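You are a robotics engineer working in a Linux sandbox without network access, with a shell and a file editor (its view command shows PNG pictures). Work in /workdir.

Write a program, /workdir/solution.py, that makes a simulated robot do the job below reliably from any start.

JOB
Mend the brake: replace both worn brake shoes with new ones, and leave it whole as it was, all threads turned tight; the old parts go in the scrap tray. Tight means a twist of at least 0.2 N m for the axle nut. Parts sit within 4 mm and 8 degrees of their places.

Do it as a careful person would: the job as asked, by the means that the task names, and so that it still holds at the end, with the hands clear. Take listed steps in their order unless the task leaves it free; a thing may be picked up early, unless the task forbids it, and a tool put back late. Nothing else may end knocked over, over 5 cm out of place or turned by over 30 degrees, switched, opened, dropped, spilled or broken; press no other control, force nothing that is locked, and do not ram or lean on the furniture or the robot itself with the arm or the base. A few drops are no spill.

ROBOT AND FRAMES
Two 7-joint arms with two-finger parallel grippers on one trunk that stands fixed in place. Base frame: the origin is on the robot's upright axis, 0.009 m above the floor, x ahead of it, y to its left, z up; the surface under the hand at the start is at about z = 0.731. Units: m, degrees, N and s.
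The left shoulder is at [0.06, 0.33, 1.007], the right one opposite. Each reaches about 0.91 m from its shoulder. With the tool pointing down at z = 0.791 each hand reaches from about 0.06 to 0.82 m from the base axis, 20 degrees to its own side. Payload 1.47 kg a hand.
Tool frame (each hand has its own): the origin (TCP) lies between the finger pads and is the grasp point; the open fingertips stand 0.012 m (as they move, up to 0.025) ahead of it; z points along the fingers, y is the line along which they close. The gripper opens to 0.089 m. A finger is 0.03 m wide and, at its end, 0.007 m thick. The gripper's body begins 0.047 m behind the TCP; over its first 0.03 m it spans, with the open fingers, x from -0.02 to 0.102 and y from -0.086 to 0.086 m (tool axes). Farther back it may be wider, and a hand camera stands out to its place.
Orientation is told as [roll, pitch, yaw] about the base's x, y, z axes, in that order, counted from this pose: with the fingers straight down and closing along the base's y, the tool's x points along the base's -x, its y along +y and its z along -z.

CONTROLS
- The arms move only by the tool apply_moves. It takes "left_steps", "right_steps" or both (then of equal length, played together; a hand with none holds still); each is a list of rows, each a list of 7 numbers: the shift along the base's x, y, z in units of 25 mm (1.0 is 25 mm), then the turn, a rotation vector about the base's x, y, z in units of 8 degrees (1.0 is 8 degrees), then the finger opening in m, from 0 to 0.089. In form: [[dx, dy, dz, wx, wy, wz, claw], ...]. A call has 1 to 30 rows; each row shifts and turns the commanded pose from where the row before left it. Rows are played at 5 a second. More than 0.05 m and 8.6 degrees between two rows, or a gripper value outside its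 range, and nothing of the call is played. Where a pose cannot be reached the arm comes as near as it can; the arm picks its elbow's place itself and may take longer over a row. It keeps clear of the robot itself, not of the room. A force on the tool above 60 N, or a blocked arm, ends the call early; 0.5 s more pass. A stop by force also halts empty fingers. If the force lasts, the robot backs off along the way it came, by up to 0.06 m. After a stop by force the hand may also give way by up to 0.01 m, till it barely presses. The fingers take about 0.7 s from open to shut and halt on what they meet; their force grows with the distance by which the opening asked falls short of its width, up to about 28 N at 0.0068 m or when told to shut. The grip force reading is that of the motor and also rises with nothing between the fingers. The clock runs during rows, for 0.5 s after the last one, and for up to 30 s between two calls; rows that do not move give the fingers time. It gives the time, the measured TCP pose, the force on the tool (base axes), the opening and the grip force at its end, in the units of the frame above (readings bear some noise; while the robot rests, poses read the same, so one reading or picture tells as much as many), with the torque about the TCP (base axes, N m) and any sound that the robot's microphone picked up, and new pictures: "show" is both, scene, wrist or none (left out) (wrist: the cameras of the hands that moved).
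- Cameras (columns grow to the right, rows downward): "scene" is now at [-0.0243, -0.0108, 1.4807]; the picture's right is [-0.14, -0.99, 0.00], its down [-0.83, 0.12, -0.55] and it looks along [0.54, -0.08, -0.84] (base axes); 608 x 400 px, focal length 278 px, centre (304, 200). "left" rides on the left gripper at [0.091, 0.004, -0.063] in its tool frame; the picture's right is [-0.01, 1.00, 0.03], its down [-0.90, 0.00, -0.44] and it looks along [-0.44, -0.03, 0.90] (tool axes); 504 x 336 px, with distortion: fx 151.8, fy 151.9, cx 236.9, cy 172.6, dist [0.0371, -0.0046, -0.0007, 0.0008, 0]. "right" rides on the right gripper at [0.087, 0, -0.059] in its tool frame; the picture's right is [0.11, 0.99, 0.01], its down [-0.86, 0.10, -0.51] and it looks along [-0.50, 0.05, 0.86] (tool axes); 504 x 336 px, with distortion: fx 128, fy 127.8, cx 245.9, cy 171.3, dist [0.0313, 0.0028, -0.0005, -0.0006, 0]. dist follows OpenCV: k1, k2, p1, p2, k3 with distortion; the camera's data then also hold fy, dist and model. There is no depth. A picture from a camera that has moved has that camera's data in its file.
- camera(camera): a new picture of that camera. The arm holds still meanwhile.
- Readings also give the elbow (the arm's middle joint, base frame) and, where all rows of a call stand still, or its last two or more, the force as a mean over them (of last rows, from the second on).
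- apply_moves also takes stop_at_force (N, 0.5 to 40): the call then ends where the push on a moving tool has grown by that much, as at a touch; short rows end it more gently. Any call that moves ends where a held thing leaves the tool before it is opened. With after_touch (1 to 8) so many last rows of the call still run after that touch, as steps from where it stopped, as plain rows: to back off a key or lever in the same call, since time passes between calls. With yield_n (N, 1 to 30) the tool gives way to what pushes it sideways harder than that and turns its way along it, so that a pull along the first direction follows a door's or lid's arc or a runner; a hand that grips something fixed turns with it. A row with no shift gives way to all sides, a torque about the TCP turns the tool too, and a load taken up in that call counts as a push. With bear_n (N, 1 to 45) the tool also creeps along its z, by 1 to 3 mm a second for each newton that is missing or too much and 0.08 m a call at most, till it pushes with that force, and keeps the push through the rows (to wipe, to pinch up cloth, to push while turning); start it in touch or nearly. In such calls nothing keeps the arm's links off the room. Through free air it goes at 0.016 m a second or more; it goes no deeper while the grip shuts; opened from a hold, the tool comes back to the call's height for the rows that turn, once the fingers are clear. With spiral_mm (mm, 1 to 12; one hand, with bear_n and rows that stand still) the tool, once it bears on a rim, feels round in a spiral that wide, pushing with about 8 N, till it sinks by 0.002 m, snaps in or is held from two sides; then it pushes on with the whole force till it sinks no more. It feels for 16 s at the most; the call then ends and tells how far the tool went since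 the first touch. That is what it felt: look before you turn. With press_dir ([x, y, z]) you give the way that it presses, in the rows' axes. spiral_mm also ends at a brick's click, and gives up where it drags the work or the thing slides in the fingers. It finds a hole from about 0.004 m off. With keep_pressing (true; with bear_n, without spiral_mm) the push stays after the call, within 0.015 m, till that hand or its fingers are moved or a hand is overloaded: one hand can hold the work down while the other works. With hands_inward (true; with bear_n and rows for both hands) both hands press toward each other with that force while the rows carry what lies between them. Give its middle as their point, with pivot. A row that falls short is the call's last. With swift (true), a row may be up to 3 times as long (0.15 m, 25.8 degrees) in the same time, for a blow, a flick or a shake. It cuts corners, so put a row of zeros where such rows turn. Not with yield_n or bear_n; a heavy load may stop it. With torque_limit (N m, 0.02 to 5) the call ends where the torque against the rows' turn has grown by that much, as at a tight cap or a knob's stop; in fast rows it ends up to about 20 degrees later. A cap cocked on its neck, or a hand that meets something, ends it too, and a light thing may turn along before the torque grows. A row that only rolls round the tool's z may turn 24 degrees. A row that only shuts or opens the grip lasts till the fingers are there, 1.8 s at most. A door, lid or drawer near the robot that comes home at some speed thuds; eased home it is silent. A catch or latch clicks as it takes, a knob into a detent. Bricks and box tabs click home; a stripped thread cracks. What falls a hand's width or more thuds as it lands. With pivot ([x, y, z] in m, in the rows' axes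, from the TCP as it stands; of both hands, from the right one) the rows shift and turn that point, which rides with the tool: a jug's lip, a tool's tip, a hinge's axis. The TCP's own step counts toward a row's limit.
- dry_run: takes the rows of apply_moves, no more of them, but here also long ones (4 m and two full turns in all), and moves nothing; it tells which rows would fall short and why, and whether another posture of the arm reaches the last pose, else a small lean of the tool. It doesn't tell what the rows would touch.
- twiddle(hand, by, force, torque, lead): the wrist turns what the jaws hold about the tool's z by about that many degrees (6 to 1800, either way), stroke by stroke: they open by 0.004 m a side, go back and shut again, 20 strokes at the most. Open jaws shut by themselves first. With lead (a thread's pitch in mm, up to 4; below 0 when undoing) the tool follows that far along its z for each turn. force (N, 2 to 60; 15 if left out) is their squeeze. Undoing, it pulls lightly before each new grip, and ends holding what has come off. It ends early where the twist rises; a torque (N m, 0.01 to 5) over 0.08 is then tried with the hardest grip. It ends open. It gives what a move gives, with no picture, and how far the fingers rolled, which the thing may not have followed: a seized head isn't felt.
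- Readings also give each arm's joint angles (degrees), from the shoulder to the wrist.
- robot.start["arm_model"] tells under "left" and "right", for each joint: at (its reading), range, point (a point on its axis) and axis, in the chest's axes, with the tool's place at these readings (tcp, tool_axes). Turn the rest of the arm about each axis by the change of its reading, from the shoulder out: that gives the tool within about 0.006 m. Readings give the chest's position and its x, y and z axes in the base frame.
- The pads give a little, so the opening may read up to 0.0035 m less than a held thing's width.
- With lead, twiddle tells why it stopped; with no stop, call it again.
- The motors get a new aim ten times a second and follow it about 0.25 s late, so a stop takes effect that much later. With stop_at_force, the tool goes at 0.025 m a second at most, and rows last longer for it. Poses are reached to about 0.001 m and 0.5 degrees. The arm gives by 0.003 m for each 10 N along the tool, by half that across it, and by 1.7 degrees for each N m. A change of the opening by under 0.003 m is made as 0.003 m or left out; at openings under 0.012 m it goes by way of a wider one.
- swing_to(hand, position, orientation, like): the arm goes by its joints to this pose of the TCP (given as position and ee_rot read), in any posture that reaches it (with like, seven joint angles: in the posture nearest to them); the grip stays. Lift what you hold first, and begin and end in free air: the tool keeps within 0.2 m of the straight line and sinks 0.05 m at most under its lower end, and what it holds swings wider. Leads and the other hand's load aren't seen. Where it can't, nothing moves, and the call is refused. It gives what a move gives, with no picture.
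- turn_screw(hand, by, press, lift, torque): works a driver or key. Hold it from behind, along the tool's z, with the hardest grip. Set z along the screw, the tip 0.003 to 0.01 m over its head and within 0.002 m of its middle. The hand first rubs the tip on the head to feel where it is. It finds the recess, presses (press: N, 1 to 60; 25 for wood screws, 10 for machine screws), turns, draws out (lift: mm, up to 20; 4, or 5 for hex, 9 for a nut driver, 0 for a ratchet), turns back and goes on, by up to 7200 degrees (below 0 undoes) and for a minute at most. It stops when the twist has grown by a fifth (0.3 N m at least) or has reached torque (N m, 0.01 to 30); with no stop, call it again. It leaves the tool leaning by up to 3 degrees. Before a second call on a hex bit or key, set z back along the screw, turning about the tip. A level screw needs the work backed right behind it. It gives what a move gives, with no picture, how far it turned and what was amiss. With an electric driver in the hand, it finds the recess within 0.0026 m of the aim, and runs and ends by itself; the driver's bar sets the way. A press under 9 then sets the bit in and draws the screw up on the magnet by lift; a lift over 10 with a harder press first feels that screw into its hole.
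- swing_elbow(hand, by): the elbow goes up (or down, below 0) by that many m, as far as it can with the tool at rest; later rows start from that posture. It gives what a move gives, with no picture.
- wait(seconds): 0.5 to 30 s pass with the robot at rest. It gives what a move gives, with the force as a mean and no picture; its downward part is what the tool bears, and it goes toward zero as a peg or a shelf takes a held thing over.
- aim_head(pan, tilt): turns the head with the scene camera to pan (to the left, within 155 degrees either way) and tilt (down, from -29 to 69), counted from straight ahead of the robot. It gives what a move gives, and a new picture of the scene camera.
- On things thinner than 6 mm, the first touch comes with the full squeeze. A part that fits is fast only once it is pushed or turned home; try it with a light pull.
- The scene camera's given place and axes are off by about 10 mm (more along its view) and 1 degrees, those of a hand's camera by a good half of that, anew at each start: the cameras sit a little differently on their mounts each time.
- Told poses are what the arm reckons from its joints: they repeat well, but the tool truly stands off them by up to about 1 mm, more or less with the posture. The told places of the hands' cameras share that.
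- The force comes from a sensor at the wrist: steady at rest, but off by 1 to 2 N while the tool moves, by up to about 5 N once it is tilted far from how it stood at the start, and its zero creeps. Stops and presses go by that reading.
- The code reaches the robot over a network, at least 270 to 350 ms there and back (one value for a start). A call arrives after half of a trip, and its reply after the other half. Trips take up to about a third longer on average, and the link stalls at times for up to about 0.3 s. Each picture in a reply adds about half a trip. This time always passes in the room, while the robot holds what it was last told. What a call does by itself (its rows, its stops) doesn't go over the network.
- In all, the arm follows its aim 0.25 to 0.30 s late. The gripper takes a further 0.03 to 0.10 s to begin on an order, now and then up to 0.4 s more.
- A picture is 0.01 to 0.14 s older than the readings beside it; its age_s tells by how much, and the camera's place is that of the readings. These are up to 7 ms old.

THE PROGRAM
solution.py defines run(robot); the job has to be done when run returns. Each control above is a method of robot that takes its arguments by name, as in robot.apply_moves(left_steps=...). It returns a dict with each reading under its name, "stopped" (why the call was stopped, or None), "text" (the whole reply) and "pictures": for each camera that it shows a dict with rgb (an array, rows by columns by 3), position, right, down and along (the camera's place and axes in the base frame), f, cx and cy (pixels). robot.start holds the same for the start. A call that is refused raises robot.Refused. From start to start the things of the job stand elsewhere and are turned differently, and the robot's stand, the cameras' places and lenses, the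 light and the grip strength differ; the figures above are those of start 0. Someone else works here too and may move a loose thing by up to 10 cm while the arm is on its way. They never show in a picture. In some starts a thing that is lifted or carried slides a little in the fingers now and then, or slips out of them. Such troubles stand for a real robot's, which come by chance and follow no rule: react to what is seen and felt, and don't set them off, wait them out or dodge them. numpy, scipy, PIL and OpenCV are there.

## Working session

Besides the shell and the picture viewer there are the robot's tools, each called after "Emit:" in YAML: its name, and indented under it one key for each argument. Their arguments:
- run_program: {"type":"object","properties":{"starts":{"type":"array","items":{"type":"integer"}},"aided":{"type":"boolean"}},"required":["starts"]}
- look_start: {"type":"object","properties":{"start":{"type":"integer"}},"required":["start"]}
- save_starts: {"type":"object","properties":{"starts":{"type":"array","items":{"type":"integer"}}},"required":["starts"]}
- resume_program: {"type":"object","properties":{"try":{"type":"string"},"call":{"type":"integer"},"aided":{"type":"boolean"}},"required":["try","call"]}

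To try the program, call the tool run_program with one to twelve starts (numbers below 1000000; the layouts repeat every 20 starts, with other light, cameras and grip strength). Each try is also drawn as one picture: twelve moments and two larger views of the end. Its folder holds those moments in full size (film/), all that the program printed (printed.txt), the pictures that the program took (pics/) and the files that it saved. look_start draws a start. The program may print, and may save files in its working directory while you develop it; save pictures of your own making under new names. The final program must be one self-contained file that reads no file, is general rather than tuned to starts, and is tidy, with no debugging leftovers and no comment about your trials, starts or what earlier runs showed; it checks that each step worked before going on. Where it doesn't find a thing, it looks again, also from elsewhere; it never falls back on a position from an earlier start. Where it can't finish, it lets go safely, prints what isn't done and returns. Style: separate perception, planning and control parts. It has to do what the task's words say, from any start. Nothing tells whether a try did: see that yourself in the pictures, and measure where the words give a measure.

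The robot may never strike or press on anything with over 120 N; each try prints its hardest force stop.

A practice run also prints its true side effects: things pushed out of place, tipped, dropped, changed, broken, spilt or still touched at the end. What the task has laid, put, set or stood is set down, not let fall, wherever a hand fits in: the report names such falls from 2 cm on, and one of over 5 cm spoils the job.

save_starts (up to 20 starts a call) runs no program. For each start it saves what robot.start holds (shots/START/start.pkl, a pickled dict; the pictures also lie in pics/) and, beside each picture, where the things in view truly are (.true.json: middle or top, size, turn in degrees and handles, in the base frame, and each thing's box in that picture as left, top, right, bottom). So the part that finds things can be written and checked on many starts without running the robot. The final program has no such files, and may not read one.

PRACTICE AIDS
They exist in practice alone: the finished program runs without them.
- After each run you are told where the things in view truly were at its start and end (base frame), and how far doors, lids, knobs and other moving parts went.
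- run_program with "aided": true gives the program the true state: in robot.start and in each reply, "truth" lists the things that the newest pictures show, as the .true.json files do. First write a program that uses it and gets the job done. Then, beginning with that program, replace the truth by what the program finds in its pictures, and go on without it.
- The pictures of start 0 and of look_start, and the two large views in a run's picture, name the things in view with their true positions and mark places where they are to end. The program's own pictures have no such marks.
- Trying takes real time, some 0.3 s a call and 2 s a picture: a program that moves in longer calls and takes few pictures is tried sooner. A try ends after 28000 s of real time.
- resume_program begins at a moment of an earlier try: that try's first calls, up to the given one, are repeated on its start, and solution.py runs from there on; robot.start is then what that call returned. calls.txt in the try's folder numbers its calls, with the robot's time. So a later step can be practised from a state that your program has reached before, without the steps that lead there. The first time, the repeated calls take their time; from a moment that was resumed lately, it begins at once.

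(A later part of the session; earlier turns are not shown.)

```bash
cd /workdir && cat dev/src/20_vision.py
```

```text
# ======================================================================================
# Perception: pictures, and shapes matched to their edges
# ======================================================================================

class Camera:
    """One of the robot's cameras, with the correction of its told place once that is known."""

    def __init__(self, name, bracket=None):
        self.name = name
        self.bracket = bracket  # its told place in the tool's frame; None for the head
        self.correction = np.eye(4)


def told_frame(picture):
    frame = shift(*picture["position"])
    frame[:3, :3] = Rotation.from_matrix(np.c_[picture["right"], picture["down"], picture["along"]]).as_matrix()
    return frame


def sample(image, pixels, border=cv2.BORDER_REPLICATE):
    """The image's values at an array of (column, row) pairs."""
    grid = np.asarray(pixels, np.float32)
    return cv2.remap(image, grid, None, cv2.INTER_LINEAR, borderMode=border)


def blurred(image, sigma):
    return cv2.GaussianBlur(np.ascontiguousarray(image, np.float32), (0, 0), sigma)


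def without_specks(mask, size):
    return cv2.morphologyEx(mask.astype(np.uint8), cv2.MORPH_OPEN, np.ones((size, size))) > 0


def edge_tensor(image):
    """The squared colour gradient, and its direction as a complex number of twice the angle."""
    gradient = (cv2.Scharr(image, cv2.CV_32F, 1, 0) + 1j * cv2.Scharr(image, cv2.CV_32F, 0, 1)) / 32
    return (abs(gradient) ** 2).sum(2), (gradient ** 2).sum(2)


class View:
    """A picture with the place and the lens of its camera."""

    ANGLE_WEIGHT = 1.6  # pixels that count as much as half a radian between two edges

    def __init__(self, picture, camera, opening=None):
        self.camera, self.opening = camera, opening
        self.image = picture["rgb"].astype(np.float32)
        self.told = told_frame(picture)
        self.focal = np.array([picture["f"], picture.get("fy", picture["f"])])
        self.centre = np.array([picture["cx"], picture["cy"]])
        self.lens = picture.get("dist", np.zeros(5))

    @property
    def pose(self):
        return self.told @ self.camera.correction

    @cached_property
    def tool(self):
        return self.told @ inv(self.camera.bracket)

    @cached_property
    def fingers(self):
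        if self.opening is None:
            return []
        tip = shift(0, self.opening / 2, finger_reach(self.opening))
        return [Body(FINGER, self.tool @ turn(z=side) @ tip) for side in (0, 180)]

    def project(self, points):
        local = transform(inv(self.pose), points)
        depth = np.maximum(local[..., 2], 1e-6)
        x, y = local[..., 0] / depth, local[..., 1] / depth
        k1, k2, p1, p2, k3 = self.lens
        r2 = np.minimum(x * x + y * y, 6.0)
        bulge = 1 + r2 * (k1 + r2 * (k2 + r2 * k3)) + np.where(r2 < 6.0, 2 * (p1 * y + p2 * x), 0)
        return np.stack([x * bulge + p2 * r2, y * bulge + p1 * r2], -1) * self.focal + self.centre

    def shows(self, pixels, margin=3):
        return ((pixels > margin) & (pixels < np.array(self.image.shape[1::-1]) - 1 - margin)).all(-1)

    def mask(self, bodies):
        """1 where these bodies cover the picture."""
        mask = np.zeros(self.image.shape[:2], np.float32)
        for body in bodies:
            for prism in body.shape.prisms:
                foot, top = (np.rint(self.project(transform(body.placing, np.insert(prism.outline, 2, z, 1))))
                             .clip(-5000, 5000).astype(np.int32) for z in (prism.foot, prism.top))
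                walls = np.stack([foot, top, np.roll(top, 1, 0), np.roll(foot, 1, 0)], 1)
                for face in (foot, top, *walls):
                    cv2.fillPoly(mask, [face], 1)
        return mask

    @cached_property
    def finger_mask(self):
        return cv2.dilate(self.mask(self.fingers and [*self.fingers, Body(PALM, self.tool)]), np.ones((3, 3)))

    @cached_property
    def tints(self):
        """The picture's colours with their brightness taken out."""
        levels = np.log(blurred(self.image, 1) + 8)
        return levels - levels.mean(2, keepdims=True)

    def sees(self, pixels):
        """Which of an array of pixels lie in the picture and clear of the hand."""
        return sample(1 - self.finger_mask, pixels, cv2.BORDER_CONSTANT) > 0.99

    @cached_property
    def edgels(self):
        """The picture's edge points: places, strengths from 0 to 1, and a tree to look them up."""
        smooth = blurred(self.image, 0.6)
        power, direction = edge_tensor(smooth)
        slope = np.sqrt((power + abs(direction)) / 2).astype(np.float32)
        angle = np.angle(direction) / 2
        normal = np.stack([np.cos(angle), np.sin(angle)], -1)
        grid = np.stack(np.meshgrid(np.arange(slope.shape[1]), np.arange(slope.shape[0])), -1)
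        behind, ahead = sample(slope, grid - normal), sample(slope, grid + normal)
        contrast = slope / (smooth.mean(2) + 60)
        peak = (slope > behind) & (slope >= ahead) & (contrast > 0.02)
        offset = (behind - ahead)[peak] / (behind + ahead - 2 * slope)[peak] / 2
        places = grid[peak] + normal[peak] * offset[:, None]
        strength = 1 - np.exp(-contrast[peak] / 0.06)
        return places, strength, cKDTree(np.c_[self._key(places, normal[peak]), 2.5 * (1 - strength)])

    def _key(self, pixels, normals):
        x, y = normals.T
        return np.c_[pixels, self.ANGLE_WEIGHT * (x * x - y * y), self.ANGLE_WEIGHT * 2 * x * y]

    def nearest_edges(self, pixels, normals, tolerance):
        """For each expected edge point the likeliest one in the picture, and the belief in it."""
        places, strength, tree = self.edgels
        keys = self._key(pixels, normals)
        index = tree.query(np.c_[keys, np.zeros(len(keys))])[1]
        miss = tree.data[index, :4] - keys
        across = (miss[:, :2] * normals).sum(1)
        otherwise = (miss ** 2).sum(1) - across ** 2
        belief = strength[index] / (1 + (across / tolerance) ** 2 + otherwise / (2 + tolerance ** 2)) ** 2
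        return places[index], belief


RAY_STEPS = np.r_[np.arange(0, 8, 0.6), np.arange(8, 60, 2.0), np.arange(60, 260, 4.0)] * MM


def hidden(points, eye, bodies):
    """Which points one of these bodies hides from the eye."""
    rays = (eye - points) / norm(eye - points, axis=1, keepdims=True)
    result = np.zeros(len(points), bool)
    for body in bodies:
        size = norm((body.shape.high - body.shape.low) * body.scale) / 2 * MM
        near = ~result & (norm(np.cross(body.middle - points, rays), axis=1) < size)
        into = inv(body.placing)
        starts, ways = transform(into, points[near]), rays[near] @ into[:3, :3].T
        result[near] = body.shape.fills(starts[:, None] + ways[:, None] * RAY_STEPS[:, None]).any(1)
    return result


class Outline:
    """The edges of a body that one view should show."""

    def __init__(self, view, body, others=()):
        self.view, self.body = view, body
        eye = view.pose[:3, 3]
        edges = body.shape.edges(transform(inv(body.placing), eye))
        edges = edges[view.shows(view.project(transform(body.placing, edges[:, 0])))]
        outside = transform(body.placing, edges[:, 0] + Shape.SKIN * edges[:, 2])
        covered = hidden(outside, eye, dict.fromkeys([body, *others]))
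        if body.shape is not FINGER and len(edges):
            covered |= sample(view.finger_mask, view.project(outside)[None])[0] > 0
        self.points, self.tangents, self.ways_out = edges[~covered].transpose(1, 0, 2)

    def pixels(self):
        return self.view.project(transform(self.body.placing, self.points))

    def match(self, tolerance):
        pixels = self.pixels()
        along = self.view.project(transform(self.body.placing, self.points + 0.1 * self.tangents)) - pixels
        length = norm(along, axis=1) + 1e-9
        self.normals = along[:, ::-1] * (1, -1) / length[:, None]
        self.extent = np.minimum(length * 10 * self.body.shape.spacing, 2)
        self.targets, self.belief = self.view.nearest_edges(pixels, self.normals, tolerance)

    def errors(self):
        return ((self.pixels() - self.targets) * self.normals).sum(1) * np.sqrt(self.belief * self.extent)


def agreement(outlines):
    """The share of these outlines that the pictures bear out."""
    for outline in outlines:
        outline.match(1.2)
    return sum(o.belief @ o.extent for o in outlines) / (sum(o.extent.sum() for o in outlines) + 5)


def adjust(outlines_of, arrange, spread, tolerances=(4, 2, 1)):
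    """Find the numbers for which arrange(numbers) lays the outlines on the pictures' edges.

    spread tells how far from zero each number is expected to be.
    """
    spread = np.asarray(spread, float)
    numbers = np.zeros(len(spread))
    arrange(numbers)
    for tolerance in tolerances:
        outlines = outlines_of()
        for _ in range(8):
            for outline in outlines:
                outline.match(tolerance)
            errors = np.concatenate([o.errors() for o in outlines])
            slopes = []
            for probe in np.eye(len(spread)) * 0.01:
                arrange((numbers + probe) * spread)
                slopes.append((np.concatenate([o.errors() for o in outlines]) - errors) / 0.01)
            slopes = np.array(slopes)
            doubt = (1 + tolerance / 2) ** 2
            step = np.linalg.solve(slopes @ slopes.T + doubt * np.eye(len(spread)), -slopes @ errors - doubt * numbers)
            numbers += step
            arrange(numbers * spread)
            if abs(step @ slopes).max(initial=0) < 0.03 * tolerance:
                break
    return numbers * spread


def search(body, attitudes, views, reach, cell, count=3):
    """The likeliest poses of a body among these attitudes, each shifted by up to reach in x and y.

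    The pictures are flattened onto the levels of the body's edges, where a shift of the body is a
    plain shift of its outline. All attitudes stand at about the same place.
    """
    trials = [replace(body, pose=pose) for pose in attitudes]
    centre = np.mean([trial.middle[:2] for trial in trials], 0)
    steps = int(reach / cell)
    half = steps + int((body.shape.radius * np.max(body.scale) + 0.015
                        + max(norm(trial.middle[:2] - centre) for trial in trials)) / cell)
    ground = centre + np.stack(np.meshgrid(*[np.arange(-half, half + 1)] * 2), -1) * cell
    size = 2 * steps + 1
    layers = {}

    def layer(view, level):
        if (view, level) not in layers:
            pixels = view.project(np.insert(ground, 2, level * cell, 2))
            seen, flat = view.sees(pixels), blurred(sample(view.image, pixels), 0.6)
            power, direction = edge_tensor(flat)
            lines = seen * direction / (power + (0.05 * (flat.mean(2) + 60)) ** 2)
            layers[view, level] = [blurred(part, 0.7) for part in (lines.real, lines.imag, seen)]
        return layers[view, level]

    best, which = np.full((size, size), -1, np.float32), np.zeros((size, size), int)
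    for number, trial in enumerate(trials):
        score, weight = np.zeros((2, size, size), np.float32)
        for view in views:
            rims = body.shape.rims[::max(1, round(1.5 * cell / MM / body.shape.spacing))]
            outside = transform(trial.placing, rims[:, 0] + Shape.SKIN * rims[:, 2])
            overhead = np.r_[centre, view.pose[2, 3]]
            rims = rims[~hidden(outside, view.pose[:3, 3] if reach < 0.06 else overhead, [trial])]
            points, tangents = transform(trial.placing, rims[:, 0]), rims[:, 1] @ trial.pose[:3, :3].T
            corners = np.rint(np.c_[points[:, :2] - centre, points[:, 2]] / cell).astype(int)
            for (i, j, level), (x, y, _) in zip((corners + (half - steps, half - steps, 0)).tolist(), tangents.tolist()):
                cosine, sine, seen = (part[j:j + size, i:i + size] for part in layer(view, level))
                score += (y * y - x * x) * cosine - 2 * x * y * sine
                weight += seen + 0.2
        score /= weight + 1
        which[score > best] = number
        best = np.maximum(best, score)
    poses = []
    for _ in range(count):
        j, i = np.unravel_index(best.argmax(), best.shape)
        poses.append(shift((i - steps) * cell, (j - steps) * cell) @ attitudes[which[j, i]])
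        cv2.circle(best, (int(i), int(j)), 5, -1, -1)
    return poses


def directions(spacing, first=0, last=180):
    """Tilts from the upright, between two bounds, and their bearings: evenly spread, so many degrees apart."""
    return [(lean, heading) for lean in np.arange(first, last + 1, spacing)
            for heading in np.linspace(0, 360, int(360 / spacing * np.sin(np.radians(lean))) + 1, endpoint=False)]


def squared(vectors):
    """The products of each vector's components with one another."""
    return (vectors[..., :, None] * vectors[..., None, :]).reshape(-1, 9)


class EdgeField:
    """Tells for each cell of a block of space how well several views bear out an edge of an unknown thing there."""

    WAYS = np.array([(turn(z=heading) @ turn(y=lean))[:3, 2] for lean, heading in directions(18, last=90)], np.float32)

    def __init__(self, views, known, low, high, cell):
        self.low, self.cell = low, cell
        grid = np.stack(np.meshgrid(*map(np.arange, low, high, [cell] * 3), indexing="ij"), -1)
        self.size, points = np.array(grid.shape[:3]), grid.reshape(len(grid), -1, 3)
        tensor, count = 0, 1.0
        for view in views:
            pixels = view.project(points)
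            axes = np.stack([view.project(points + MM * axis) - pixels for axis in np.eye(3)], -2) @ (1, 1j)
            axes = (axes / norm(axes, axis=-1, keepdims=True)).astype(np.complex64)
            lines = sample(self._strange_lines(view, known), pixels, cv2.BORDER_CONSTANT).view(np.complex64)
            tensor -= (lines.conj().reshape(-1, 1) * squared(axes)).real
            count += view.sees(pixels)
        self.tensor = tensor / np.float32(count).reshape(-1, 1)

    @staticmethod
    def _strange_lines(view, known):
        """A picture's edges as pairs (cosine, sine) of twice their angle, less those of the known bodies."""
        smooth = blurred(view.image, 0.6)
        power, direction = edge_tensor(smooth)
        strange = 1 - view.finger_mask
        for body in known:
            for pixel in np.rint(Outline(view, body, known).pixels()).astype(int).tolist():
                cv2.circle(strange, pixel, 1, 0, -1)
        lines = strange * direction / (power + (0.05 * (smooth.mean(2) + 60)) ** 2)
        lines = np.dstack([lines.real, lines.imag])
        return blurred(lines, 0.8) - 0.7 * blurred(lines, 5)

    @cached_property
    def marks(self):
        """The cells along the clearest edges, and the edges' directions there."""
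        cells = np.argpartition(norm(self.tensor, axis=1), -40000)[-40000:]
        support = self.tensor[cells] @ squared(self.WAYS).T
        strength = np.zeros(self.size)
        strength.flat[cells] = support.max(1)
        crest = strength * (strength > 0.8 * maximum_filter(strength, 3))
        clearest = np.argsort(crest.flat[cells])[-2000:]
        return cells[clearest], self.WAYS[support[clearest].argmax(1)]

    def _place(self, body, edges):
        """The best shift of a body that stands about the origin: its score, and the shifted pose."""
        marks, ways = self.marks
        steps = np.rint(transform(body.placing, edges[:, 0]) / self.cell).astype(int)
        offsets, tangents = steps @ (self.size[1] * self.size[2], self.size[2], 1), edges[:, 1] @ body.pose[:3, :3].T
        edge, mark = np.nonzero(abs(np.float32(tangents[::2]) @ ways.T) > 0.92)
        cells, votes = np.unique((marks[mark] - offsets[::2][edge]) % len(self.tensor), return_counts=True)
        votes *= cells % self.size[2] + steps[:, 2].min() >= 0
        cells = np.r_[0, cells[np.argsort(votes)[-25:]]]
        support = self.tensor[(cells[:, None] + offsets) % len(self.tensor)]
        scores = support.reshape(len(cells), -1) @ squared(tangents).ravel() / len(edges)
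        middle = self.low + self.cell * np.array(np.unravel_index(cells[scores.argmax()], self.size))
        return scores.max(), shift(*middle) @ body.pose

    def search(self, body, tilts, yaws):
        """A pose of a body for each of these tilts with each of these turns about the upright, the likeliest first."""
        found = []
        for tilt in tilts:
            trial = Body(body.shape, tilt @ shift(*-body.shape.middle * body.scale), body.scale)
            edges = body.shape.edges(transform(inv(trial.placing), UP))
            edges = edges[~hidden(transform(trial.placing, edges[:, 0] + Shape.SKIN * edges[:, 2]), UP, [trial])]
            edges = edges[::len(edges) // 90 + 1]
            found += [self._place(replace(trial, pose=turn(z=yaw) @ trial.pose), edges) for yaw in yaws]
        return [pose for _, pose in sorted(found, key=lambda entry: -entry[0])]


def spun(body, pose, yaws):
    """A pose turned by each of these angles about the upright through the body's middle."""
    middle = replace(body, pose=pose).middle
    return [about(middle, turn(z=yaw)) @ pose for yaw in yaws]


def refine(body, views, others, spread, tolerances=(4, 2, 1)):
    """Move a body onto its edges in the views, about its middle. Returns the agreement.

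    spread: the expected shifts (mm) along its axes and turns about them.
    """
    middle = shift(*body.shape.middle * body.scale)
    start = body.pose @ middle

    def arrange(numbers):
        body.pose = start @ nudge(numbers) @ inv(middle)

    def outlines():
        return [Outline(view, body, others) for view in views]

    adjust(outlines, arrange, spread, tolerances)
    return agreement(outlines())


def best_fit(body, poses, views, others, spread, tolerances=(2, 1)):
    """The best that comes of refining a body from each of these poses: its agreement and its pose."""
    trials = [replace(body, pose=pose) for pose in poses]
    others = [other for other in others if other is not body]
    scores = [refine(trial, views, others, spread, tolerances) for trial in trials]
    return max(scores), trials[np.argmax(scores)].pose


def finger_outlines(views):
    return [Outline(view, finger, view.fingers) for view in views for finger in view.fingers]


def align_with_fingers(camera, views):
    """Correct a hand camera's place so that the dark fingers lie where its pictures show them."""
    camera.correction = np.eye(4)
    offsets = np.array(list(itertools.product(range(-12, 13), range(-12, 13), range(-18, 19, 3)))) * MM
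    score = np.zeros(len(offsets))
    for outline in finger_outlines(views):
        view, light = outline.view, np.log(outline.view.image.mean(2) + 15)
        outside, inside = (transform(outline.body.placing, (outline.points + side * outline.ways_out)[::4])
                           - (offsets @ view.told[:3, :3].T)[:, None] for side in (1, -1))
        score += np.clip(sample(light, view.project(outside)) - sample(light, view.project(inside)), -1, 1).sum(1)
    coarse = shift(*offsets[score.argmax()])

    def arrange(numbers):
        camera.correction = coarse @ nudge(numbers)

    adjust(lambda: finger_outlines(views), arrange, [2, 2, 4, 0.5, 0.5, 0.7], (2, 1))
```

```bash
cd /workdir && cat dev/src/30_scene.py
```

```text
# ======================================================================================
# Perception: the bench and the things on it
# ======================================================================================

BENCH_HEIGHT = 0.735  # a first guess; the hand cameras measure it
CRUISE = 0.17         # the TCP's height over the bench at which a hand passes over all that stands on it
SEARCH_REACH = 0.12   # how far round a point a hand that turns over it sees well


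class Bench:
    """A map in the brake's frame: where the bench is, and how high unknown things may stand on it."""

    CELL = 0.0025
    CORNER, SIZE = np.array([-0.5, -0.35]), (440, 270)
    LEVELS = np.arange(0, 0.2, 0.005)

    def __init__(self, frame):
        self.frame = frame
        cells = np.stack(np.meshgrid(*map(np.arange, self.SIZE)), -1)
        self.ground = transform(frame, np.insert(self.CORNER + cells * self.CELL, 2, 0, 2))
        self.top = np.zeros(cells.shape[:2], bool)
        self.heights = np.zeros(cells.shape[:2], np.float32)

    def cells(self, points):
        """The columns and rows under these points, and the points' heights."""
        local = transform(inv(self.frame), points)
        return (local[..., :2] - self.CORNER) / self.CELL, local[..., 2]

    def under(self, points):
        """The same as an index into the map."""
        cells, heights = self.cells(points)
        cells = np.clip(np.rint(cells).astype(int), 0, np.array(self.SIZE) - 1)
        return (cells[..., 1], cells[..., 0]), heights

    def inside(self, points):
        """How far these points lie from the bench's edges."""
        return cv2.distanceTransform(np.uint8(self.top), cv2.DIST_L2, 5)[self.under(points)[0]] * self.CELL

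    def _read(self, view, metal, known):
        """Masks of the cells where a view shows wood grain, the wood's colour, a known thing, anything."""
        pixels = view.project(self.ground)
        seen, tints = view.sees(pixels), sample(view.tints, pixels)
        explained = seen & (sample(cv2.dilate(view.mask(known), np.ones((5, 5))), pixels) > 0)
        light = np.log(blurred(sample(view.image, pixels).mean(2), 0.8) + 8)
        across, along = (np.sqrt(blurred(slope ** 2, 1.6)) for slope in np.gradient(light))
        grain = seen & ~explained & (across > 2 * along) & (across < 0.06)
        grey = view.tints[view.mask(metal) > view.finger_mask]
        if not grain.any() or not len(grey):
            return [np.zeros_like(seen)] * 4
        wood = np.median(tints[grain], 0)
        contrast = wood - np.median(grey, 0)
        depth = (tints - wood) @ contrast / (contrast @ contrast)
        stray = norm(tints - wood - depth[..., None] * contrast, axis=2)
        wooden = seen & ~explained & (depth > -0.35) & (depth < 0.9) & (stray < 0.025 + 0.1 * norm(contrast))
        grain = without_specks(grain & wooden, 5)
        _, patches = cv2.connectedComponents(without_specks(wooden, 3).astype(np.uint8))
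        return grain, np.isin(patches, patches[grain]), explained, seen

    def survey(self, views, metal, known):
        grain, wooden, explained, seen = np.swapaxes([self._read(view, metal, known) for view in views], 0, 1)
        rows, columns = np.nonzero(grain.sum(0) > 1)
        if len(rows) < 2000:
            raise Setback("the bench top is not to be seen")
        self.top[:] = False
        self.top[int(np.percentile(rows, 0.5)) - 3:, int(np.percentile(columns, 0.5)) - 3:columns.max()] = True
        foreign = (seen & ~explained).any(0) | ~seen.any(0)
        filled = without_specks(self.top & foreign & ~wooden.any(0), 9)
        self.heights[:] = 0
        for level in self.LEVELS:
            for view, clear in zip(views, wooden):
                under, height = self.cells(view.pose[:3, 3])
                shrink = max(0.01, 1 - level / height)
                toward_eye = np.c_[shrink * np.eye(2), (1 - shrink) * under]
                filled &= cv2.warpAffine(clear.astype(np.uint8), toward_eye, self.SIZE) == 0
            self.heights[filled] = level + self.LEVELS[1]

    def find_tray(self, view):
        """The tray as a view from above shows it: the most vividly orange patch, if that has its shape."""
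        pixels = view.project(self.ground + UP * TRAY.prisms[0].top * MM)
        seen = view.sees(pixels)
        orange = sample(view.tints[..., 0] - view.tints[..., 2], pixels) * seen
        inside = cv2.blur(orange, (50, 50))
        core = np.unravel_index(inside.argmax(), inside.shape)
        patch = orange > 0.4 * inside.max() + 0.6 * np.percentile(orange[seen], 60)
        _, patches = cv2.connectedComponents(without_specks(patch, 3).astype(np.uint8))
        patch = np.argwhere(patches == patches[core])[:, ::-1].astype(np.float32)
        middle, sides, angle = cv2.minAreaRect(patch)
        scale = np.r_[np.sort(sides)[::-1] * self.CELL / MM / np.ptp(TRAY.prisms[0].outline, axis=0), 1]
        if abs(scale - 1).max() > 0.18 or len(patch) < 0.8 * np.prod(sides):
            return None
        place = shift(*self.CORNER + np.array(middle) * self.CELL) @ turn(z=angle + 90 * (sides[0] < sides[1]))
        return Body(TRAY, self.frame @ place, scale)


class Room:
    """The free space over the bench. Its methods take rows of points and answer for each row."""

    LEVELS = np.arange(1, 200) * MM

    def __init__(self, bench, bodies):
        self.bench, self.heights = bench, bench.heights.copy()
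        for body in bodies:
            cells, heights = bench.under(transform(body.placing, body.shape.faces))
            np.maximum.at(self.heights, cells, heights)

    @cached_property
    def _distances(self):
        return np.array([np.uint8(cv2.distanceTransform(np.uint8(self.heights <= level), cv2.DIST_L2, 5).clip(0, 60) * 4)
                         for level in self.LEVELS])

    def beside(self, points):
        """How far points are, sideways, from anything that reaches higher than they are."""
        cells, heights = self.bench.under(points)
        levels = np.searchsorted(self.LEVELS[:-1], heights + MM)
        return ((self._distances[(levels, *cells)] * (heights > -0.008)).min(-1) / 4 - 0.5) * Bench.CELL

    def above(self, points, berth):
        """How far points are over all that lies under them or within a berth of that, small strays allowed for."""
        cells, heights = self.bench.under(points)
        round_about = cv2.getStructuringElement(cv2.MORPH_ELLIPSE, (2 * round(berth / Bench.CELL) + 1,) * 2)
        return (heights - cv2.dilate(np.maximum(self.heights, 0.01), round_about)[cells]).min(-1)


@dataclass(eq=False)
class Part(Body):
    """A loose part of the brake."""
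    name: str = ""
    level: float = 0.0  # the height of its foot in the brake (mm)
    entry: float = 0.0  # the height of its foot where it meets its pin, its holes or the axle (mm)
    period: int = 360   # it looks the same after this turn
    lying: np.ndarray = field(default_factory=lambda: np.eye(4))  # how it rests on a level surface

    @property
    def side(self):
        """Of a shoe: 1 for the right seat, -1 for the left."""
        return int(np.sign(round(self.shape.middle[0], 2)))

    @property
    def radius(self):
        return self.shape.radius * self.scale

    @property
    def footprint(self):
        return thinned(self.shape.points * (1, 1, 0), 8) * self.scale * MM

    @property
    def turnover(self):
        """The motion that lays it on its other face."""
        return about((0, 0, self.shape.middle[2] * self.scale), turn(y=180))

    @property
    def flat(self):
        return abs(self.pose[2, 2]) > 0.99

    def distinct(self, poses, count):
        """The first poses that differ clearly from those before them."""
        marks = self.shape.middle + self.shape.radius * np.array([UP, (self.period == 360, 0, 0), (0, 0, 0)])
        places, chosen = transform(np.array(poses), marks).reshape(len(poses), -1), []
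        for index, place in enumerate(places):
            if len(chosen) < count and (norm(places[chosen] - place, axis=1) > 0.004 + 0.4 * self.radius).all():
                chosen.append(index)
        return [poses[index] for index in chosen]


# What a part whose faces need not be told apart is once it has been turned over.
OTHER_FACE = {NUT: NUT, WASHER: WASHER, **dict(zip(WORN_SHOES, WORN_SHOES[::-1]))}

SEEN = 0.3                               # the agreement from which a thing counts as found
STILL_THERE = 0.21                       # the same for a thing that is known to have lain there
LEVEL_SPREAD = (3, 3, 0.2, 0.1, 0.1, 5)  # how a thing that lies flat may be off


def spot_brake(view):
    """The closed brake in a picture of the head camera, roughly."""
    eye, along = view.pose[:3, 3], view.pose[:3, 2]
    brake = Body(CLOSED_BRAKE, shift(*eye + along * (BENCH_HEIGHT - eye[2]) / along[2]) @ turn(z=-90), 0.965)
    poses = search(brake, spun(brake, brake.pose, range(-40, 41, 10)), [view], 0.38, 0.003)
    score, brake.pose = best_fit(brake, poses, [view], [], LEVEL_SPREAD)
    if score < 0.8 * SEEN:
        raise Setback("the brake is not to be seen")
    return brake


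def calibrate(camera, views, brake, first):
    """Correct a hand camera's place, together with the place and the size of the closed brake."""
    align_with_fingers(camera, views)
    if first:
        poses = [search(brake, spun(brake, shift(z=rise) @ brake.pose, range(-15, 16, 5)), views[:3], 0.059, 0.002, 1)[0]
                 for rise in (-0.016, -0.008, 0, 0.008, 0.016)]
        _, brake.pose = best_fit(brake, poses, views, [], (4, 4, 6, 0.001, 0.001, 3), (4, 2))
        brake.pose = shift(*brake.pose[:3, 3]) @ turn(z=bearing(brake.pose[:3, 0]))
    pose, scale, correction = brake.pose, brake.scale, camera.correction

    def arrange(numbers):
        camera.correction = correction @ nudge(numbers[:6])
        brake.pose, brake.scale = pose @ nudge([*numbers[6:9], 0, 0, numbers[9]]), scale + numbers[10]

    def outlines():
        return [Outline(view, brake) for view in views]

    spread = (3, 3, 5, 2, 0.03) if first else (1, 1, 0.5, 0.2, 0.001)
    adjust(lambda: outlines() + finger_outlines(views), arrange, (3, 3, 4, 0.7, 0.7, 0.7, *spread), (3, 1.5, 1))
    if agreement(outlines()) < SEEN:
        raise Setback(f"the {camera.name} hand's camera does not show the brake clearly")


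class Scene:
    """What is known of the brake, its parts, the tray and the bench."""

    def __init__(self, brake):
        self.frame, self.scale = brake.pose, brake.scale
        self.cruise = self.frame[2, 3] + CRUISE
        self.bench = Bench(self.frame)
        self.stand = Body(STAND, self.frame, self.scale)
        self.tray = None
        self.nut = self._seated(NUT, "axle nut", NUT_LEVEL, AXLE_TOP, period=60)
        self.washer = self._seated(WASHER, "washer", WASHER_LEVEL, AXLE_TOP, period=30)
        self.drum = self._seated(DRUM, "drum", DRUM_LEVEL, AXLE_TOP, period=90)
        self.spring = self._seated(SPRING, "return spring", SPRING_LEVEL, SPRING_LEVEL + 7.5,
                                   lying=shift(z=-4.4 * MM * self.scale) @ turn(x=-6.5))
        self.worn_shoes = self.shoes(WORN_SHOES, "worn")
        self.new_shoes = []
        self.blocked = []  # places where something unseen kept a part from being set down

    def _seated(self, shape, name, level, entry, **traits):
        part = Part(shape, None, self.scale, name, level, entry, **traits)
        return replace(part, pose=self.seat(part))

    def shoes(self, shapes, age):
        return [self._seated(shape, f"{age} {name} shoe", SHOE_LEVEL, SHOE_LEVEL + 20)
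                for shape, name in zip(shapes, ("right", "left"))]

    @property
    def parts(self):
        return [self.nut, self.washer, self.drum, self.spring, *self.worn_shoes, *self.new_shoes]

    @property
    def bodies(self):
        return [body for body in (self.stand, self.tray, *self.parts) if body]

    def seat(self, part):
        return self.stand.pose @ shift(z=part.level * MM * self.scale)

    def on_brake(self, poses):
        place = (inv(self.frame) @ poses)[..., :3, 3]
        return (norm(place[..., :2], axis=-1) < 0.03) & (place[..., 2] > 0.02)

    def on_axle(self, part):
        return norm((part.middle - self.frame[:3, 3])[:2]) < 0.005

    def in_tray(self, part):
        place = transform(inv(self.tray.placing), part.points)
        return (abs(place[:, :2]) < TRAY.high[:2]).all() and place[:, 2].min() < TRAY_FLOOR + 4

    def others(self, part):
        return [body for body in self.bodies if body is not part]

    def room(self, moving, reserved=()):
        return Room(self.bench, [*self.others(moving), *reserved])

    def find_nut(self, views):
        """How the nut sits on the axle."""
        poses = [self.seat(self.nut) @ shift(z=0.002) @ turn(z=yaw) for yaw in range(0, 60, 10)]
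        score, self.nut.pose = best_fit(self.nut, poses, views, self.bodies, (0.2, 0.2, 2, 0.1, 0.1, 8))
        if score < STILL_THERE:
            raise Setback("the axle nut is not to be seen")

    def find_tray(self, views):
        tray = next(filter(None, map(self.bench.find_tray, views)), None)
        if not tray:
            raise Setback("the scrap tray is not to be seen")
        pose, scale = tray.pose, tray.scale

        def arrange(numbers):
            tray.pose, tray.scale = pose @ nudge([*numbers[:2], 0, 0, 0, numbers[2]]), scale + numbers[3:]

        adjust(lambda: [Outline(view, tray, self.others(self.tray)) for view in views], arrange, (3, 3, 1, 0.03, 0.03, 0.03))
        self.tray = tray

    def candidates(self, part, views, centre, reach, count):
        """The likeliest poses of a part that lies on the bench about a point, with their agreements."""
        pose = shift(*centre[:2], self.frame[2, 3]) @ shift(*-part.shape.middle[:2]) @ part.lying
        cell = np.clip(part.shape.radius / 15, 0.0012, 0.0025)
        poses = search(part, spun(part, pose, np.arange(0, part.period, 7.5)), views, reach, cell, count)
        return [best_fit(part, [pose], views, self.bodies, LEVEL_SPREAD) for pose in poses]

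    def find_new_shoes(self, views):
        """The likeliest pair of a right and a left shoe on the bench."""
        shoes, self.new_shoes = self.shoes(NEW_SHOES, "new"), []
        found = [[(score, replace(shoe, pose=pose))
                  for score, pose in self.candidates(shoe, views, transform(self.frame, (0.15, 0, 0)), 0.3, 5)]
                 for shoe in shoes]
        pairs = [(one + other, [right, left]) for (one, right), (other, left) in itertools.product(*found)
                 if min(one, other) > SEEN and norm(right.middle - left.middle) > 0.035]
        if not pairs:
            raise Setback("the new shoes are not to be seen")
        _, self.new_shoes = max(pairs, key=lambda pair: pair[0])

    def confirm(self, part, view):
        """Correct a part's pose by a close view. Tells whether it is where it was thought to be."""
        spread = (2, 2, 0.2, 0.1, 0.1, 4) if part.flat else (1, 1, 1, 1, 1, 1)
        score, pose = best_fit(part, [part.pose], [view], self.bodies, spread, (4, 2, 1))
        found = score > STILL_THERE and norm(replace(part, pose=pose).middle - part.middle) < 0.006
        if found:
            part.pose = pose
        return found

    def missing(self, view, but=None):
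        """The loose things beside the brake that a view should show and does not."""
        return [body for body in (self.tray, *self.parts)
                if body is not but and not self.on_brake(body.pose) and norm(body.middle[:2] - view.pose[:2, 3]) < 0.3
                and len(Outline(view, body, self.bodies).points) > len(body.shape.rims) / 4
                and best_fit(body, [body.pose], [view], self.bodies, LEVEL_SPREAD)[0] < 0.8 * STILL_THERE]

    def follow(self, part, view):
        """Correct the pose of a part in the fingers, where it may have slid or tipped."""
        score, pose = best_fit(part, [part.pose], [view], self.bodies, (1.5, 1.5, 1, 2, 2, 2), (4, 2, 1))
        tips = view.tool @ shift(z=finger_reach(view.opening))
        slid = [tips @ shift(z=slide) @ turn(*tipping) @ inv(tips) @ part.pose
                for slide in (0.002, 0.006) for tipping in [(0, 0), *arc(9)[::15]]]
        other_score, other_pose = best_fit(part, slid, [view], self.bodies, (1.5, 1.5, 1.5, 3, 3, 2), (3, 1.5))
        if max(score, other_score) > STILL_THERE:
            part.pose = other_pose if other_score > 1.25 * score else pose

    def locate(self, part, views, centre):
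        """Look for a part that may lie in any attitude about a point. Tells whether it was found."""
        reach = SEARCH_REACH + part.radius
        low, high = (np.r_[centre[:2] + way * reach, self.frame[2, 3] + z] for way, z in ((-1, -0.004), (1, 0.135)))
        edges = EdgeField(views, self.others(part), low, high, 0.0025 if part.radius < 0.02 else 0.003)
        spacing = 12 if part.radius > 0.02 else 18
        fits = [(0, None)]
        for leans in ([(0, 0), (180, 0)], directions(spacing, spacing, 180 - spacing)):
            tilts = [turn(y=lean) @ turn(z=heading) @ part.lying for lean, heading in leans if heading < part.period]
            for pose in part.distinct(edges.search(part, tilts, range(0, 360, spacing * 2 // 3)), 10):
                score, pose = best_fit(part, [pose], views, self.bodies, (3, 3, 3, 6, 6, 6), (3, 1.5))
                fits.append((score * self._likelihood(replace(part, pose=pose), self.others(part)), pose))
        score, pose = max(fits, key=lambda fit: fit[0])
        if score > 0.8 * SEEN:
            part.pose = pose
            self._settle(part, views)
        return score > 0.8 * SEEN

    def _likelihood(self, part, others):
        """1 if a part can lie like this; less if it floats or reaches into other things."""
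        points, depth = part.points, 0.003
        cells, heights = self.bench.under(points)
        unknown = cv2.erode(self.bench.heights, np.ones((7, 7)))[cells]
        buried = np.any([heights < unknown - depth, ~self.bench.top[cells], *(body.fills(points) for body in others)], 0)
        under = points[:, None] + np.array([(x, y, z) for x, y in [(0, 0), *arc(4)[::15]] for z in (-2, -4, -6)]) * MM
        borne = (heights < self.bench.heights[cells] + 2 * depth).any() or any(body.fills(under).any() for body in others)
        return np.interp(buried.mean(), (0.15, 0.5), (1, 0.3)) * (1 if borne else 0.5)

    def _settle(self, part, views):
        """Take a part that has been found nearly flat on a level surface to lie just so."""
        if part.pose[2, 2] < 0 and part.shape in OTHER_FACE:
            part.pose, part.shape = part.pose @ part.turnover, OTHER_FACE[part.shape]
        levels = [self.frame[2, 3]] + [transform(body.placing, (0, 0, prism.top))[2] for body in self.others(part)
                                       if norm((body.middle - part.middle)[:2]) < body.shape.radius
                                       for prism in body.shape.prisms]
        level = min(levels, key=lambda level: abs(level - part.pose[2, 3] + part.lying[2, 3]))
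        flat = replace(part, pose=shift(z=level) @ turn(z=bearing(part.pose[:3, 0])) @ part.lying)
        flat.pose = shift(*(part.middle - flat.middle)[:2]) @ flat.pose
        if norm(flat.points - part.points, axis=1).max() < 0.005:
            _, part.pose = best_fit(part, [flat.pose], views, self.bodies, LEVEL_SPREAD)

    def sight_stand(self, view):
        """Take the stand's place as this arm in this posture sees it."""
        self.stand.pose = self.frame
        refine(self.stand, [view], self.bodies, (0.7, 0.7, 0.1, 0.01, 0.01, 0.2), (2, 1))
```

```bash
cd /workdir && cat dev/src/40_planning.py
```

```text
# ======================================================================================
# Planning: what each arm reaches, how to take a part, and where to put it
# ======================================================================================

def squeeze(margin, least, ample):
    """The cost of a margin: 0 if it is ample, growing to 1 at the least that will do, infinite below that."""
    return np.where(margin < least, np.inf, np.clip((ample - margin) / (ample - least), 0, 1) ** 2)


class Kinematics:
    """Reach and postures of one arm, from the model that the robot tells."""

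    def __init__(self, start, side):
        model = start["arm_model"][side]
        chest = shift(*start["chest position"])
        chest[:3, :3] = np.transpose(start["chest axes"])
        self.points = transform(chest, model["point"])
        self.axes = np.array(model["axis"]) @ chest[:3, :3].T
        self.readings = np.array(model["at"])
        self.tool = chest @ shift(*model["tcp"])
        self.tool[:3, :3] = chest[:3, :3] @ np.transpose(model["tool_axes"])
        self.shoulder, elbow, wrist = self.points[[1, 3, 5]]
        self.length = norm(elbow - self.shoulder) + norm(wrist - elbow)
        self.wrist = transform(inv(self.tool), wrist)

    def outward(self, pose):
        """The bearing of a pose from the shoulder."""
        return bearing(pose[..., :3, 3] - self.shoulder)

    def radius(self, pose):
        return norm(pose[..., :2, 3] - self.shoulder[:2], axis=-1)

    def roll(self, pose):
        """How far the last joint stands from its middle in the upright posture."""
        return (bearing(pose[..., :3, 0]) - self.outward(pose) + 180) % 360 - 180

    def spare_reach(self, pose):
        x, y, z, _ = (inv(pose) @ np.r_[self.shoulder, 1]).T
        return self.length - np.hypot(np.hypot(x, y) - norm(self.wrist[:2]), z - self.wrist[2])

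    def strain(self, pose):
        """0 for an easy pose, more near the limits of the arm, infinite beyond them."""
        return (squeeze(self.spare_reach(pose), 0.004, 0.04) + squeeze(180 - abs(self.roll(pose)), 12, 35)
                + squeeze(self.radius(pose), 0.2, 0.34))

    def within_reach(self, pose):
        """The pose, shifted toward or away from the shoulder as far as it takes to be reached with ease."""
        step = transform(turn(z=self.outward(pose)), (0.01, 0, 0))
        while self.spare_reach(pose) < 0.02 and self.radius(pose) > 0.3:
            pose = shift(*-step) @ pose
        return shift(*step * max(0, 0.24 - self.radius(pose)) / 0.01) @ pose

    def posture(self, pose):
        """Joint angles for a pose, with the elbow up in the plane of the arm."""
        sense = np.sign(self.axes[0, 2])
        joints = np.array([sense * self.outward(pose), 20, 0, 100, 0, 60, -sense * self.roll(pose)], float)
        for _ in range(60):
            moved, columns = np.eye(4), []
            for axis, point, angle in zip(self.axes, self.points, joints - self.readings):
                columns.append((moved[:3, :3] @ axis, transform(moved, point)))
                moved = moved @ shift(*point) @ turn(*axis * angle) @ shift(*-point)
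            tool = moved @ self.tool
            slopes = np.array([np.r_[np.cross(axis, tool[:3, 3] - point), axis / 4, (i == 2) / 20]
                               for i, (axis, point) in enumerate(columns)])
            miss = np.r_[pose[:3, 3] - tool[:3, 3], np.radians(rotation_between(tool, pose)) / 4,
                         -np.radians(joints[2]) / 20]
            step = np.degrees(np.linalg.solve(slopes @ slopes.T + 1e-4 * np.eye(7), slopes @ miss))
            joints += step * min(1, 15 / abs(step).max())
            if abs(step).max() < 0.01:
                break
        return joints

    def rest(self):
        """A pose out of the way of the other arm and of the head's view."""
        x, y, z = self.shoulder
        return shift(x + 0.24, y + np.sign(y) * 0.16, z + 0.09) @ turn(z=-np.sign(y) * 30) @ DOWN

    def route(self, start, end, count, bulge=0.0):
        """So many poses from one pose to another on an arc about the shoulder, which may bulge outward."""
        ends = [(self.outward(pose), self.radius(pose), pose[2, 3], self.roll(pose), share)
                for share, pose in enumerate((start, end))]
        lean = rotation_between(leaning(start), leaning(end))
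        return np.array([shift(*self.shoulder[:2]) @ turn(z=outward) @ shift(radius + bulge * np.sin(np.pi * share), 0, z)
                         @ turn(z=roll) @ turn(*lean * share) @ leaning(start)
                         for outward, radius, z, roll, share in np.linspace(*ends, count)])


def leaning(pose):
    """The turn of a tool pose without its heading."""
    return turn(z=-bearing(pose[:3, 0])) @ shift(*-pose[:3, 3]) @ pose


def looking_down(arm, eye):
    """The tool's pose that has its camera look straight down from a place, or from as near it as the arm gets."""
    attitude = turn(z=arm.kinematics.outward(eye)) @ turn(y=-27) @ DOWN
    return arm.kinematics.within_reach(shift(*eye[:3, 3]) @ attitude @ shift(*-arm.camera.bracket[:3, 3]))


@dataclass
class Grip:
    tool: np.ndarray  # the tool's pose in the part's frame
    width: float
    opening: float
    cost: float = 0.0
    fitting: bool = True     # the part can be put on the brake in this grip
    cant: np.ndarray = None  # how the part is tilted when it is let go, if it cannot be laid flat in this grip

    @cached_property
    def hand(self):
        """Points on the underside of the open fingers, the camera and the wrist, in the part's frame."""
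        half, tips = self.opening / 2 / MM, finger_reach(self.width) / MM
        tiers = [(15, 1, tips), (15, 7, tips), (15, 13, tips - 9), (18, 28, tips - 28), (18, 42, tips - 44)]
        fingers = [(x, side * (half + out), z) for wide, out, z in tiers for x in (-wide, 0, wide) for side in (-1, 1)]
        camera = [(x, y, -42) for x in range(-20, 111, 26) for y in range(-40, 41, 20)]
        wrist = [(x, y, z) for x, y in arc(55)[::10] for z in (-90, -170)]
        return transform(self.tool, MM * np.array(fingers + camera + wrist))


def pinch(part, place, heading, width, play, lean=0, **remarks):
    """A grip from above, with the fingertips' lowest edge or corner at a place (mm) of the part's drawing."""
    width *= part.scale * MM
    corner = shift(-0.005) @ turn(y=-lean) @ shift(0.015) if lean else np.eye(4)
    tips = shift(*np.array(place) * part.scale * MM) @ turn(z=heading) @ corner
    return Grip(tips @ shift(z=finger_reach(width)) @ DOWN, width, width + play * MM, **remarks)


def edgewise(part, radius, height, angles, width, inward=True):
    """Grips by the faces, for a part that stands on edge: the fingertips reach to a radius (mm) of its drawing."""
    width, result = width * part.scale * MM, []
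    for angle, roll in itertools.product(angles, (90, 270)):
        tips = turn(z=angle) @ shift(*np.array([radius, 0, height]) * part.scale * MM) @ turn(z=0 if inward else 180)
        cant = about(part.shape.middle, turn(*tips[:3, 1] * -42))
        cant[2, 3] -= transform(cant, part.shape.points * part.scale * MM)[:, 2].min()
        tool = tips @ turn(y=90) @ turn(z=roll) @ shift(z=finger_reach(width)) @ DOWN
        result.append(Grip(tool, width, width + 0.016, 1.0, False, inv(part.lying) @ cant))
    return result


def grips(part):
    """The ways to take a part."""
    if part.shape is NUT:
        return ([pinch(part, (0, 0, 2), heading, 19, play, cost=cost)
                 for heading in range(30, 360, 60) for play, cost in ((20, 0), (8, 1))]
                + edgewise(part, 1, 5.5, range(0, 360, 30), 11))
    if part.shape is WASHER:
        return ([pinch(part, (0, 0, 0.5), heading, 31.8, 9) for heading in range(0, 360, 30)]
                + edgewise(part, 5, 2.5, range(0, 360, 30), 5))
    if part.shape is DRUM:
        return [pinch(part, (0, 0, 36), heading, 43.4, 20) for heading in range(0, 360, 30)]
    if part.shape is SPRING:
        return ([pinch(part, (0, 0, 8.7), heading + skew, 58.8, 12, cost=abs(skew) / 20, fitting=not skew)
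                 for heading in (90, 270) for skew in (0, -25, 25)]
                + edgewise(part, 19, 11.7, range(0, 181, 30), 8.5))
    radius, width, play = (56.7, 7, 10) if part.shape in WORN_SHOES else (58, 8.5, 14)
    return ([pinch(part, transform(turn(z=part.side * angle), (part.side * radius, 0, 15.7)),
                   90 + part.side * angle + reverse, width, play, lean,
                   cost=(angle / 40) ** 2 + lean / 100, fitting=abs(angle) <= 12 and not (reverse or lean))
             for angle in range(-48, 37, 12) for reverse in (0, 180) for lean in (0, 35)]
            + [grip for reach, thickness, inward in ((48, 24, True), (49, 5.5, False))
               for grip in edgewise(part, reach, 12, 90 - part.side * np.arange(50, 141, 15), thickness, inward)])


@dataclass
class Move:
    cost: float
    arm: "Arm" = None
    grip: Grip = None
    goal: np.ndarray = None
    stopover: bool = False  # the part is only set down here, to be taken anew


class Planner:
    """Chooses the arm, the grip, the place and the way for each move of a part."""

    SWUNG_OUT = 17  # a shoe goes on its pin turned outward, so that the hand clears the axle
    BERTH = 0.015   # what is carried keeps this far from all else

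    def __init__(self, scene, arms):
        self.scene, self.arms = scene, arms
        self._grips = {}

    def grips(self, part):
        if (part, part.shape) not in self._grips:
            self._grips[part, part.shape] = grips(part)
        return self._grips[part, part.shape]

    def nearest_arm(self, pose):
        return min(self.arms, key=lambda arm: abs(arm.kinematics.radius(pose) - 0.42) + arm.resting / 20)

    def strain(self, arm, tools):
        return (arm.kinematics.strain(tools) + arm.kinematics.strain(at_height(tools, self.scene.cruise))
                + squeeze(-tools[..., 2, 2], 0.5, 0.95))

    def _effort(self, arm, grip, poses, room):
        effort = self.strain(arm, poses @ grip.tool)
        reached = np.isfinite(effort)
        crowding = squeeze(room.beside(transform(poses[reached], grip.hand)), 0.001, 0.02)
        effort[reached] += crowding * np.where(self.scene.on_brake(poses[reached]), 0.5, 2)
        return effort

    def _best(self, part, goals, costs, room, allowed=lambda grip: True):
        """The cheapest move of a part to one of these goals; its cost is infinite if there is none."""
        options = [Move(0, arm, arm.hold) for arm in self.arms if arm.load is part] or [
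            Move(grip.cost + self._effort(arm, grip, part.pose[None], room)[0], arm, grip)
            for arm in self.arms for grip in filter(allowed, self.grips(part))]
        best = Move(np.inf)
        for option in sorted(options, key=lambda option: option.cost):
            hopeful = option.cost + costs < best.cost
            if hopeful.any():
                canted = option.grip.cant is not None
                ends = goals[hopeful] @ option.grip.cant if canted else goals[hopeful]
                total = option.cost + costs[hopeful] + self._effort(option.arm, option.grip, ends, room)
                if total.min() < best.cost:
                    best = replace(option, cost=total.min(), goal=ends[total.argmin()], stopover=canted)
        return best

    @staticmethod
    def _spots(part, surface, extent, turns, room):
        """Free places for a part on a level surface, with their costs."""
        lying = shift(*-part.shape.middle[:2] * part.scale) @ part.lying
        yaws = bearing((inv(surface) @ part.pose)[:3, 0]) + np.arange(turns) * 360 / turns
        places = np.array([surface @ shift(x, y) for x in np.arange(*extent[:2], 0.01)
                           for y in np.arange(*extent[2:], 0.01)])
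        poses = np.concatenate([places @ turn(z=yaw) @ lying for yaw in yaws])
        costs = squeeze(room.beside(transform(poses, part.footprint)), 0.006, 0.04)
        return poses[np.isfinite(costs)], costs[np.isfinite(costs)]

    def _bench_spots(self, part, room):
        turns = 12 if part.period == 360 or not part.flat else 1
        poses, costs = self._spots(part, self.scene.frame, (-0.32, 0.35, -0.25, 0.06), turns, room)
        middles = transform(poses, part.shape.middle[None] * part.scale)[:, 0]
        costs += 2 * squeeze(self.scene.bench.inside(middles), 0.035, part.radius + 0.05)
        costs += norm(middles - self.scene.frame[:3, 3], axis=1)
        for body in (*self.scene.new_shoes, *self.scene.blocked):
            if body is not part and not self.scene.on_brake(body.pose):
                costs += squeeze(norm(middles - body.middle, axis=1) - part.radius, 0.04, 0.1)
        return poses[np.isfinite(costs)], costs[np.isfinite(costs)]

    def _toward(self, part, goals, costs, allowed):
        """A move to one of these goals or, if that is much easier, to a place from which there is one."""
        room = self.scene.room(part)
        move = self._best(part, goals, costs, room, allowed)
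        if move.cost > costs.min(initial=np.inf) + 1.3:
            spots, spot_costs = self._bench_spots(part, room)
            onward = np.full(len(spots), np.inf)
            ends = [Move(grip.cost + (costs + self._effort(arm, grip, goals, room)).min(), arm, grip)
                    for arm in self.arms for grip in self.grips(part) if grip.fitting]
            for end in sorted(ends, key=lambda end: end.cost)[:6]:
                onward = np.minimum(onward, end.cost + self._effort(end.arm, end.grip, spots, room))
            stopover = replace(self._best(part, spots, spot_costs + onward + 0.8, room), stopover=True)
            move = min(move, stopover, key=lambda move: move.cost)
        return self._checked(part, move)

    @staticmethod
    def _checked(part, move):
        if not np.isfinite(move.cost):
            raise Trouble(f"no hand has the reach and the room to move the {part.name}")
        return move

    def parking(self, part):
        """A move to a free place on the bench that leaves the best place for the drum free."""
        drum, reserved = self.scene.drum, []
        if part is not drum and self.scene.on_brake(drum.pose):
            reserved = [replace(drum, pose=self.parking(drum).goal)]
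        room = self.scene.room(part, reserved)
        poses, costs = self._bench_spots(part, room)
        turned = 1 - poses[:, :3, 0] @ part.pose[:3, 0]
        return self._checked(part, self._best(part, poses, costs + turned * part.flat, room))

    def scrapping(self, part):
        floor = self.scene.tray.pose @ shift(z=TRAY_FLOOR * MM)
        poses, costs = self._spots(part, floor, (-0.06, 0.061, -0.04, 0.041), 24, self.scene.room(part))
        lengthwise = abs(poses[:, :3, 1] @ floor[:3, 0])
        along = transform(inv(floor) @ poses, part.shape.middle[None])[:, 0, 0]
        costs += 2 * lengthwise + squeeze(abs(along), 0, 0.05) * 4
        return self._toward(part, poses, costs, lambda grip: grip.cant is None)

    def landing(self, part):
        """The pose in which a part is put on the brake."""
        pin = np.array([part.side * PIN[0], PIN[1], 0]) * part.scale * MM
        return self.scene.seat(part) @ about(pin, turn(z=part.side * self.SWUNG_OUT))

    def fitting(self, part):
        yaws = [0] if part.shape is DRUM else range(0, 360, part.period)
        goals = np.array([self.landing(part) @ turn(z=yaw) for yaw in yaws])
        return self._toward(part, goals, np.zeros(len(goals)), lambda grip: grip.fitting)

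    def way(self, arm, end):
        """Poses that take a hand and its load to over a pose, clear of all things and no higher than that takes."""
        room, load = self.scene.room(arm.load), arm.load
        points = transform(inv(arm.hold.tool), np.r_[arm.hold.hand, load.shape.points * load.scale * MM])
        roll = abs(arm.kinematics.roll(end) - arm.kinematics.roll(arm.aim))
        ways = []
        for bulge in (0, 0.04, -0.04, 0.08, -0.08):
            count = int((distance(arm.aim, end) + abs(bulge)) / 0.008 + roll / 8) + 2
            poses = arm.kinematics.route(arm.aim, end, count, bulge)
            heights = poses[:, 2, 3] + self.BERTH - room.above(transform(poses, points), self.BERTH)
            poses = at_height(poses, maximum_filter(heights, 3))
            brink = self.scene.bench.inside(poses[:, :3, 3]) < 0.05
            costs = (heights - self.scene.frame[2, 3]) * 10 + np.minimum(arm.kinematics.strain(poses), 20) + 5 * brink
            ways.append((costs.sum(), poses))
        return min(ways, key=lambda way: way[0])[1]

    def sounding(self, arm):
        """A pose in which the fingertips, at the opening that is returned with it, touch a free place of the bench."""
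        nut, room = self.scene.nut, self.scene.room(None)
        poses, costs = self._bench_spots(nut, room)
        trials = [pinch(nut, (0, 0, 0), heading, 19, 0) for heading in range(0, 360, 90)]
        totals = np.array([costs + self._effort(arm, grip, poses, room) for grip in trials])
        grip, spot = np.unravel_index(totals.argmin(), totals.shape)
        if not np.isfinite(totals.min()):
            raise Trouble(f"the {arm.side} hand reaches no free place of the bench")
        return poses[spot] @ trials[grip].tool, trials[grip].opening

    def lookouts(self, part):
        """Points to look round for a part: where it was last, then all over the bench, the nearest first."""
        last = np.minimum(transform(inv(self.scene.frame), part.middle), (np.inf, 0.08, 0))
        grid = [(x, y, 0) for x in np.arange(-0.3, 0.4, 0.17) for y in (-0.13, 0.06)]
        return transform(self.scene.frame, [last, *sorted(grid, key=lambda point: norm(point - last))])

    def shutting(self, shoe):
        """The arm, and the tool's poses before and after, that push a swung-out shoe against the cam."""
        options = []
        for arm, heading, lean in itertools.product(self.arms, (90, 270), (0, 20, -20)):
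            way = np.array([pose @ pinch(shoe, (shoe.side * radius, 0, 6), heading, 0, 0).tool
                            for pose, radius in ((self.landing(shoe), 84), (self.scene.seat(shoe), 64))])
            way = way @ about((0, 0, finger_reach(0)), turn(y=lean))
            cost = self.strain(arm, way).sum() + abs(lean) / 20 + (heading == 270) / 2 + arm.resting / 4
            options.append((cost, arm, way))
        cost, arm, way = min(options, key=lambda option: option[0])
        if not np.isfinite(cost):
            raise Trouble(f"no hand reaches round the {shoe.name}")
        return arm, *way
```

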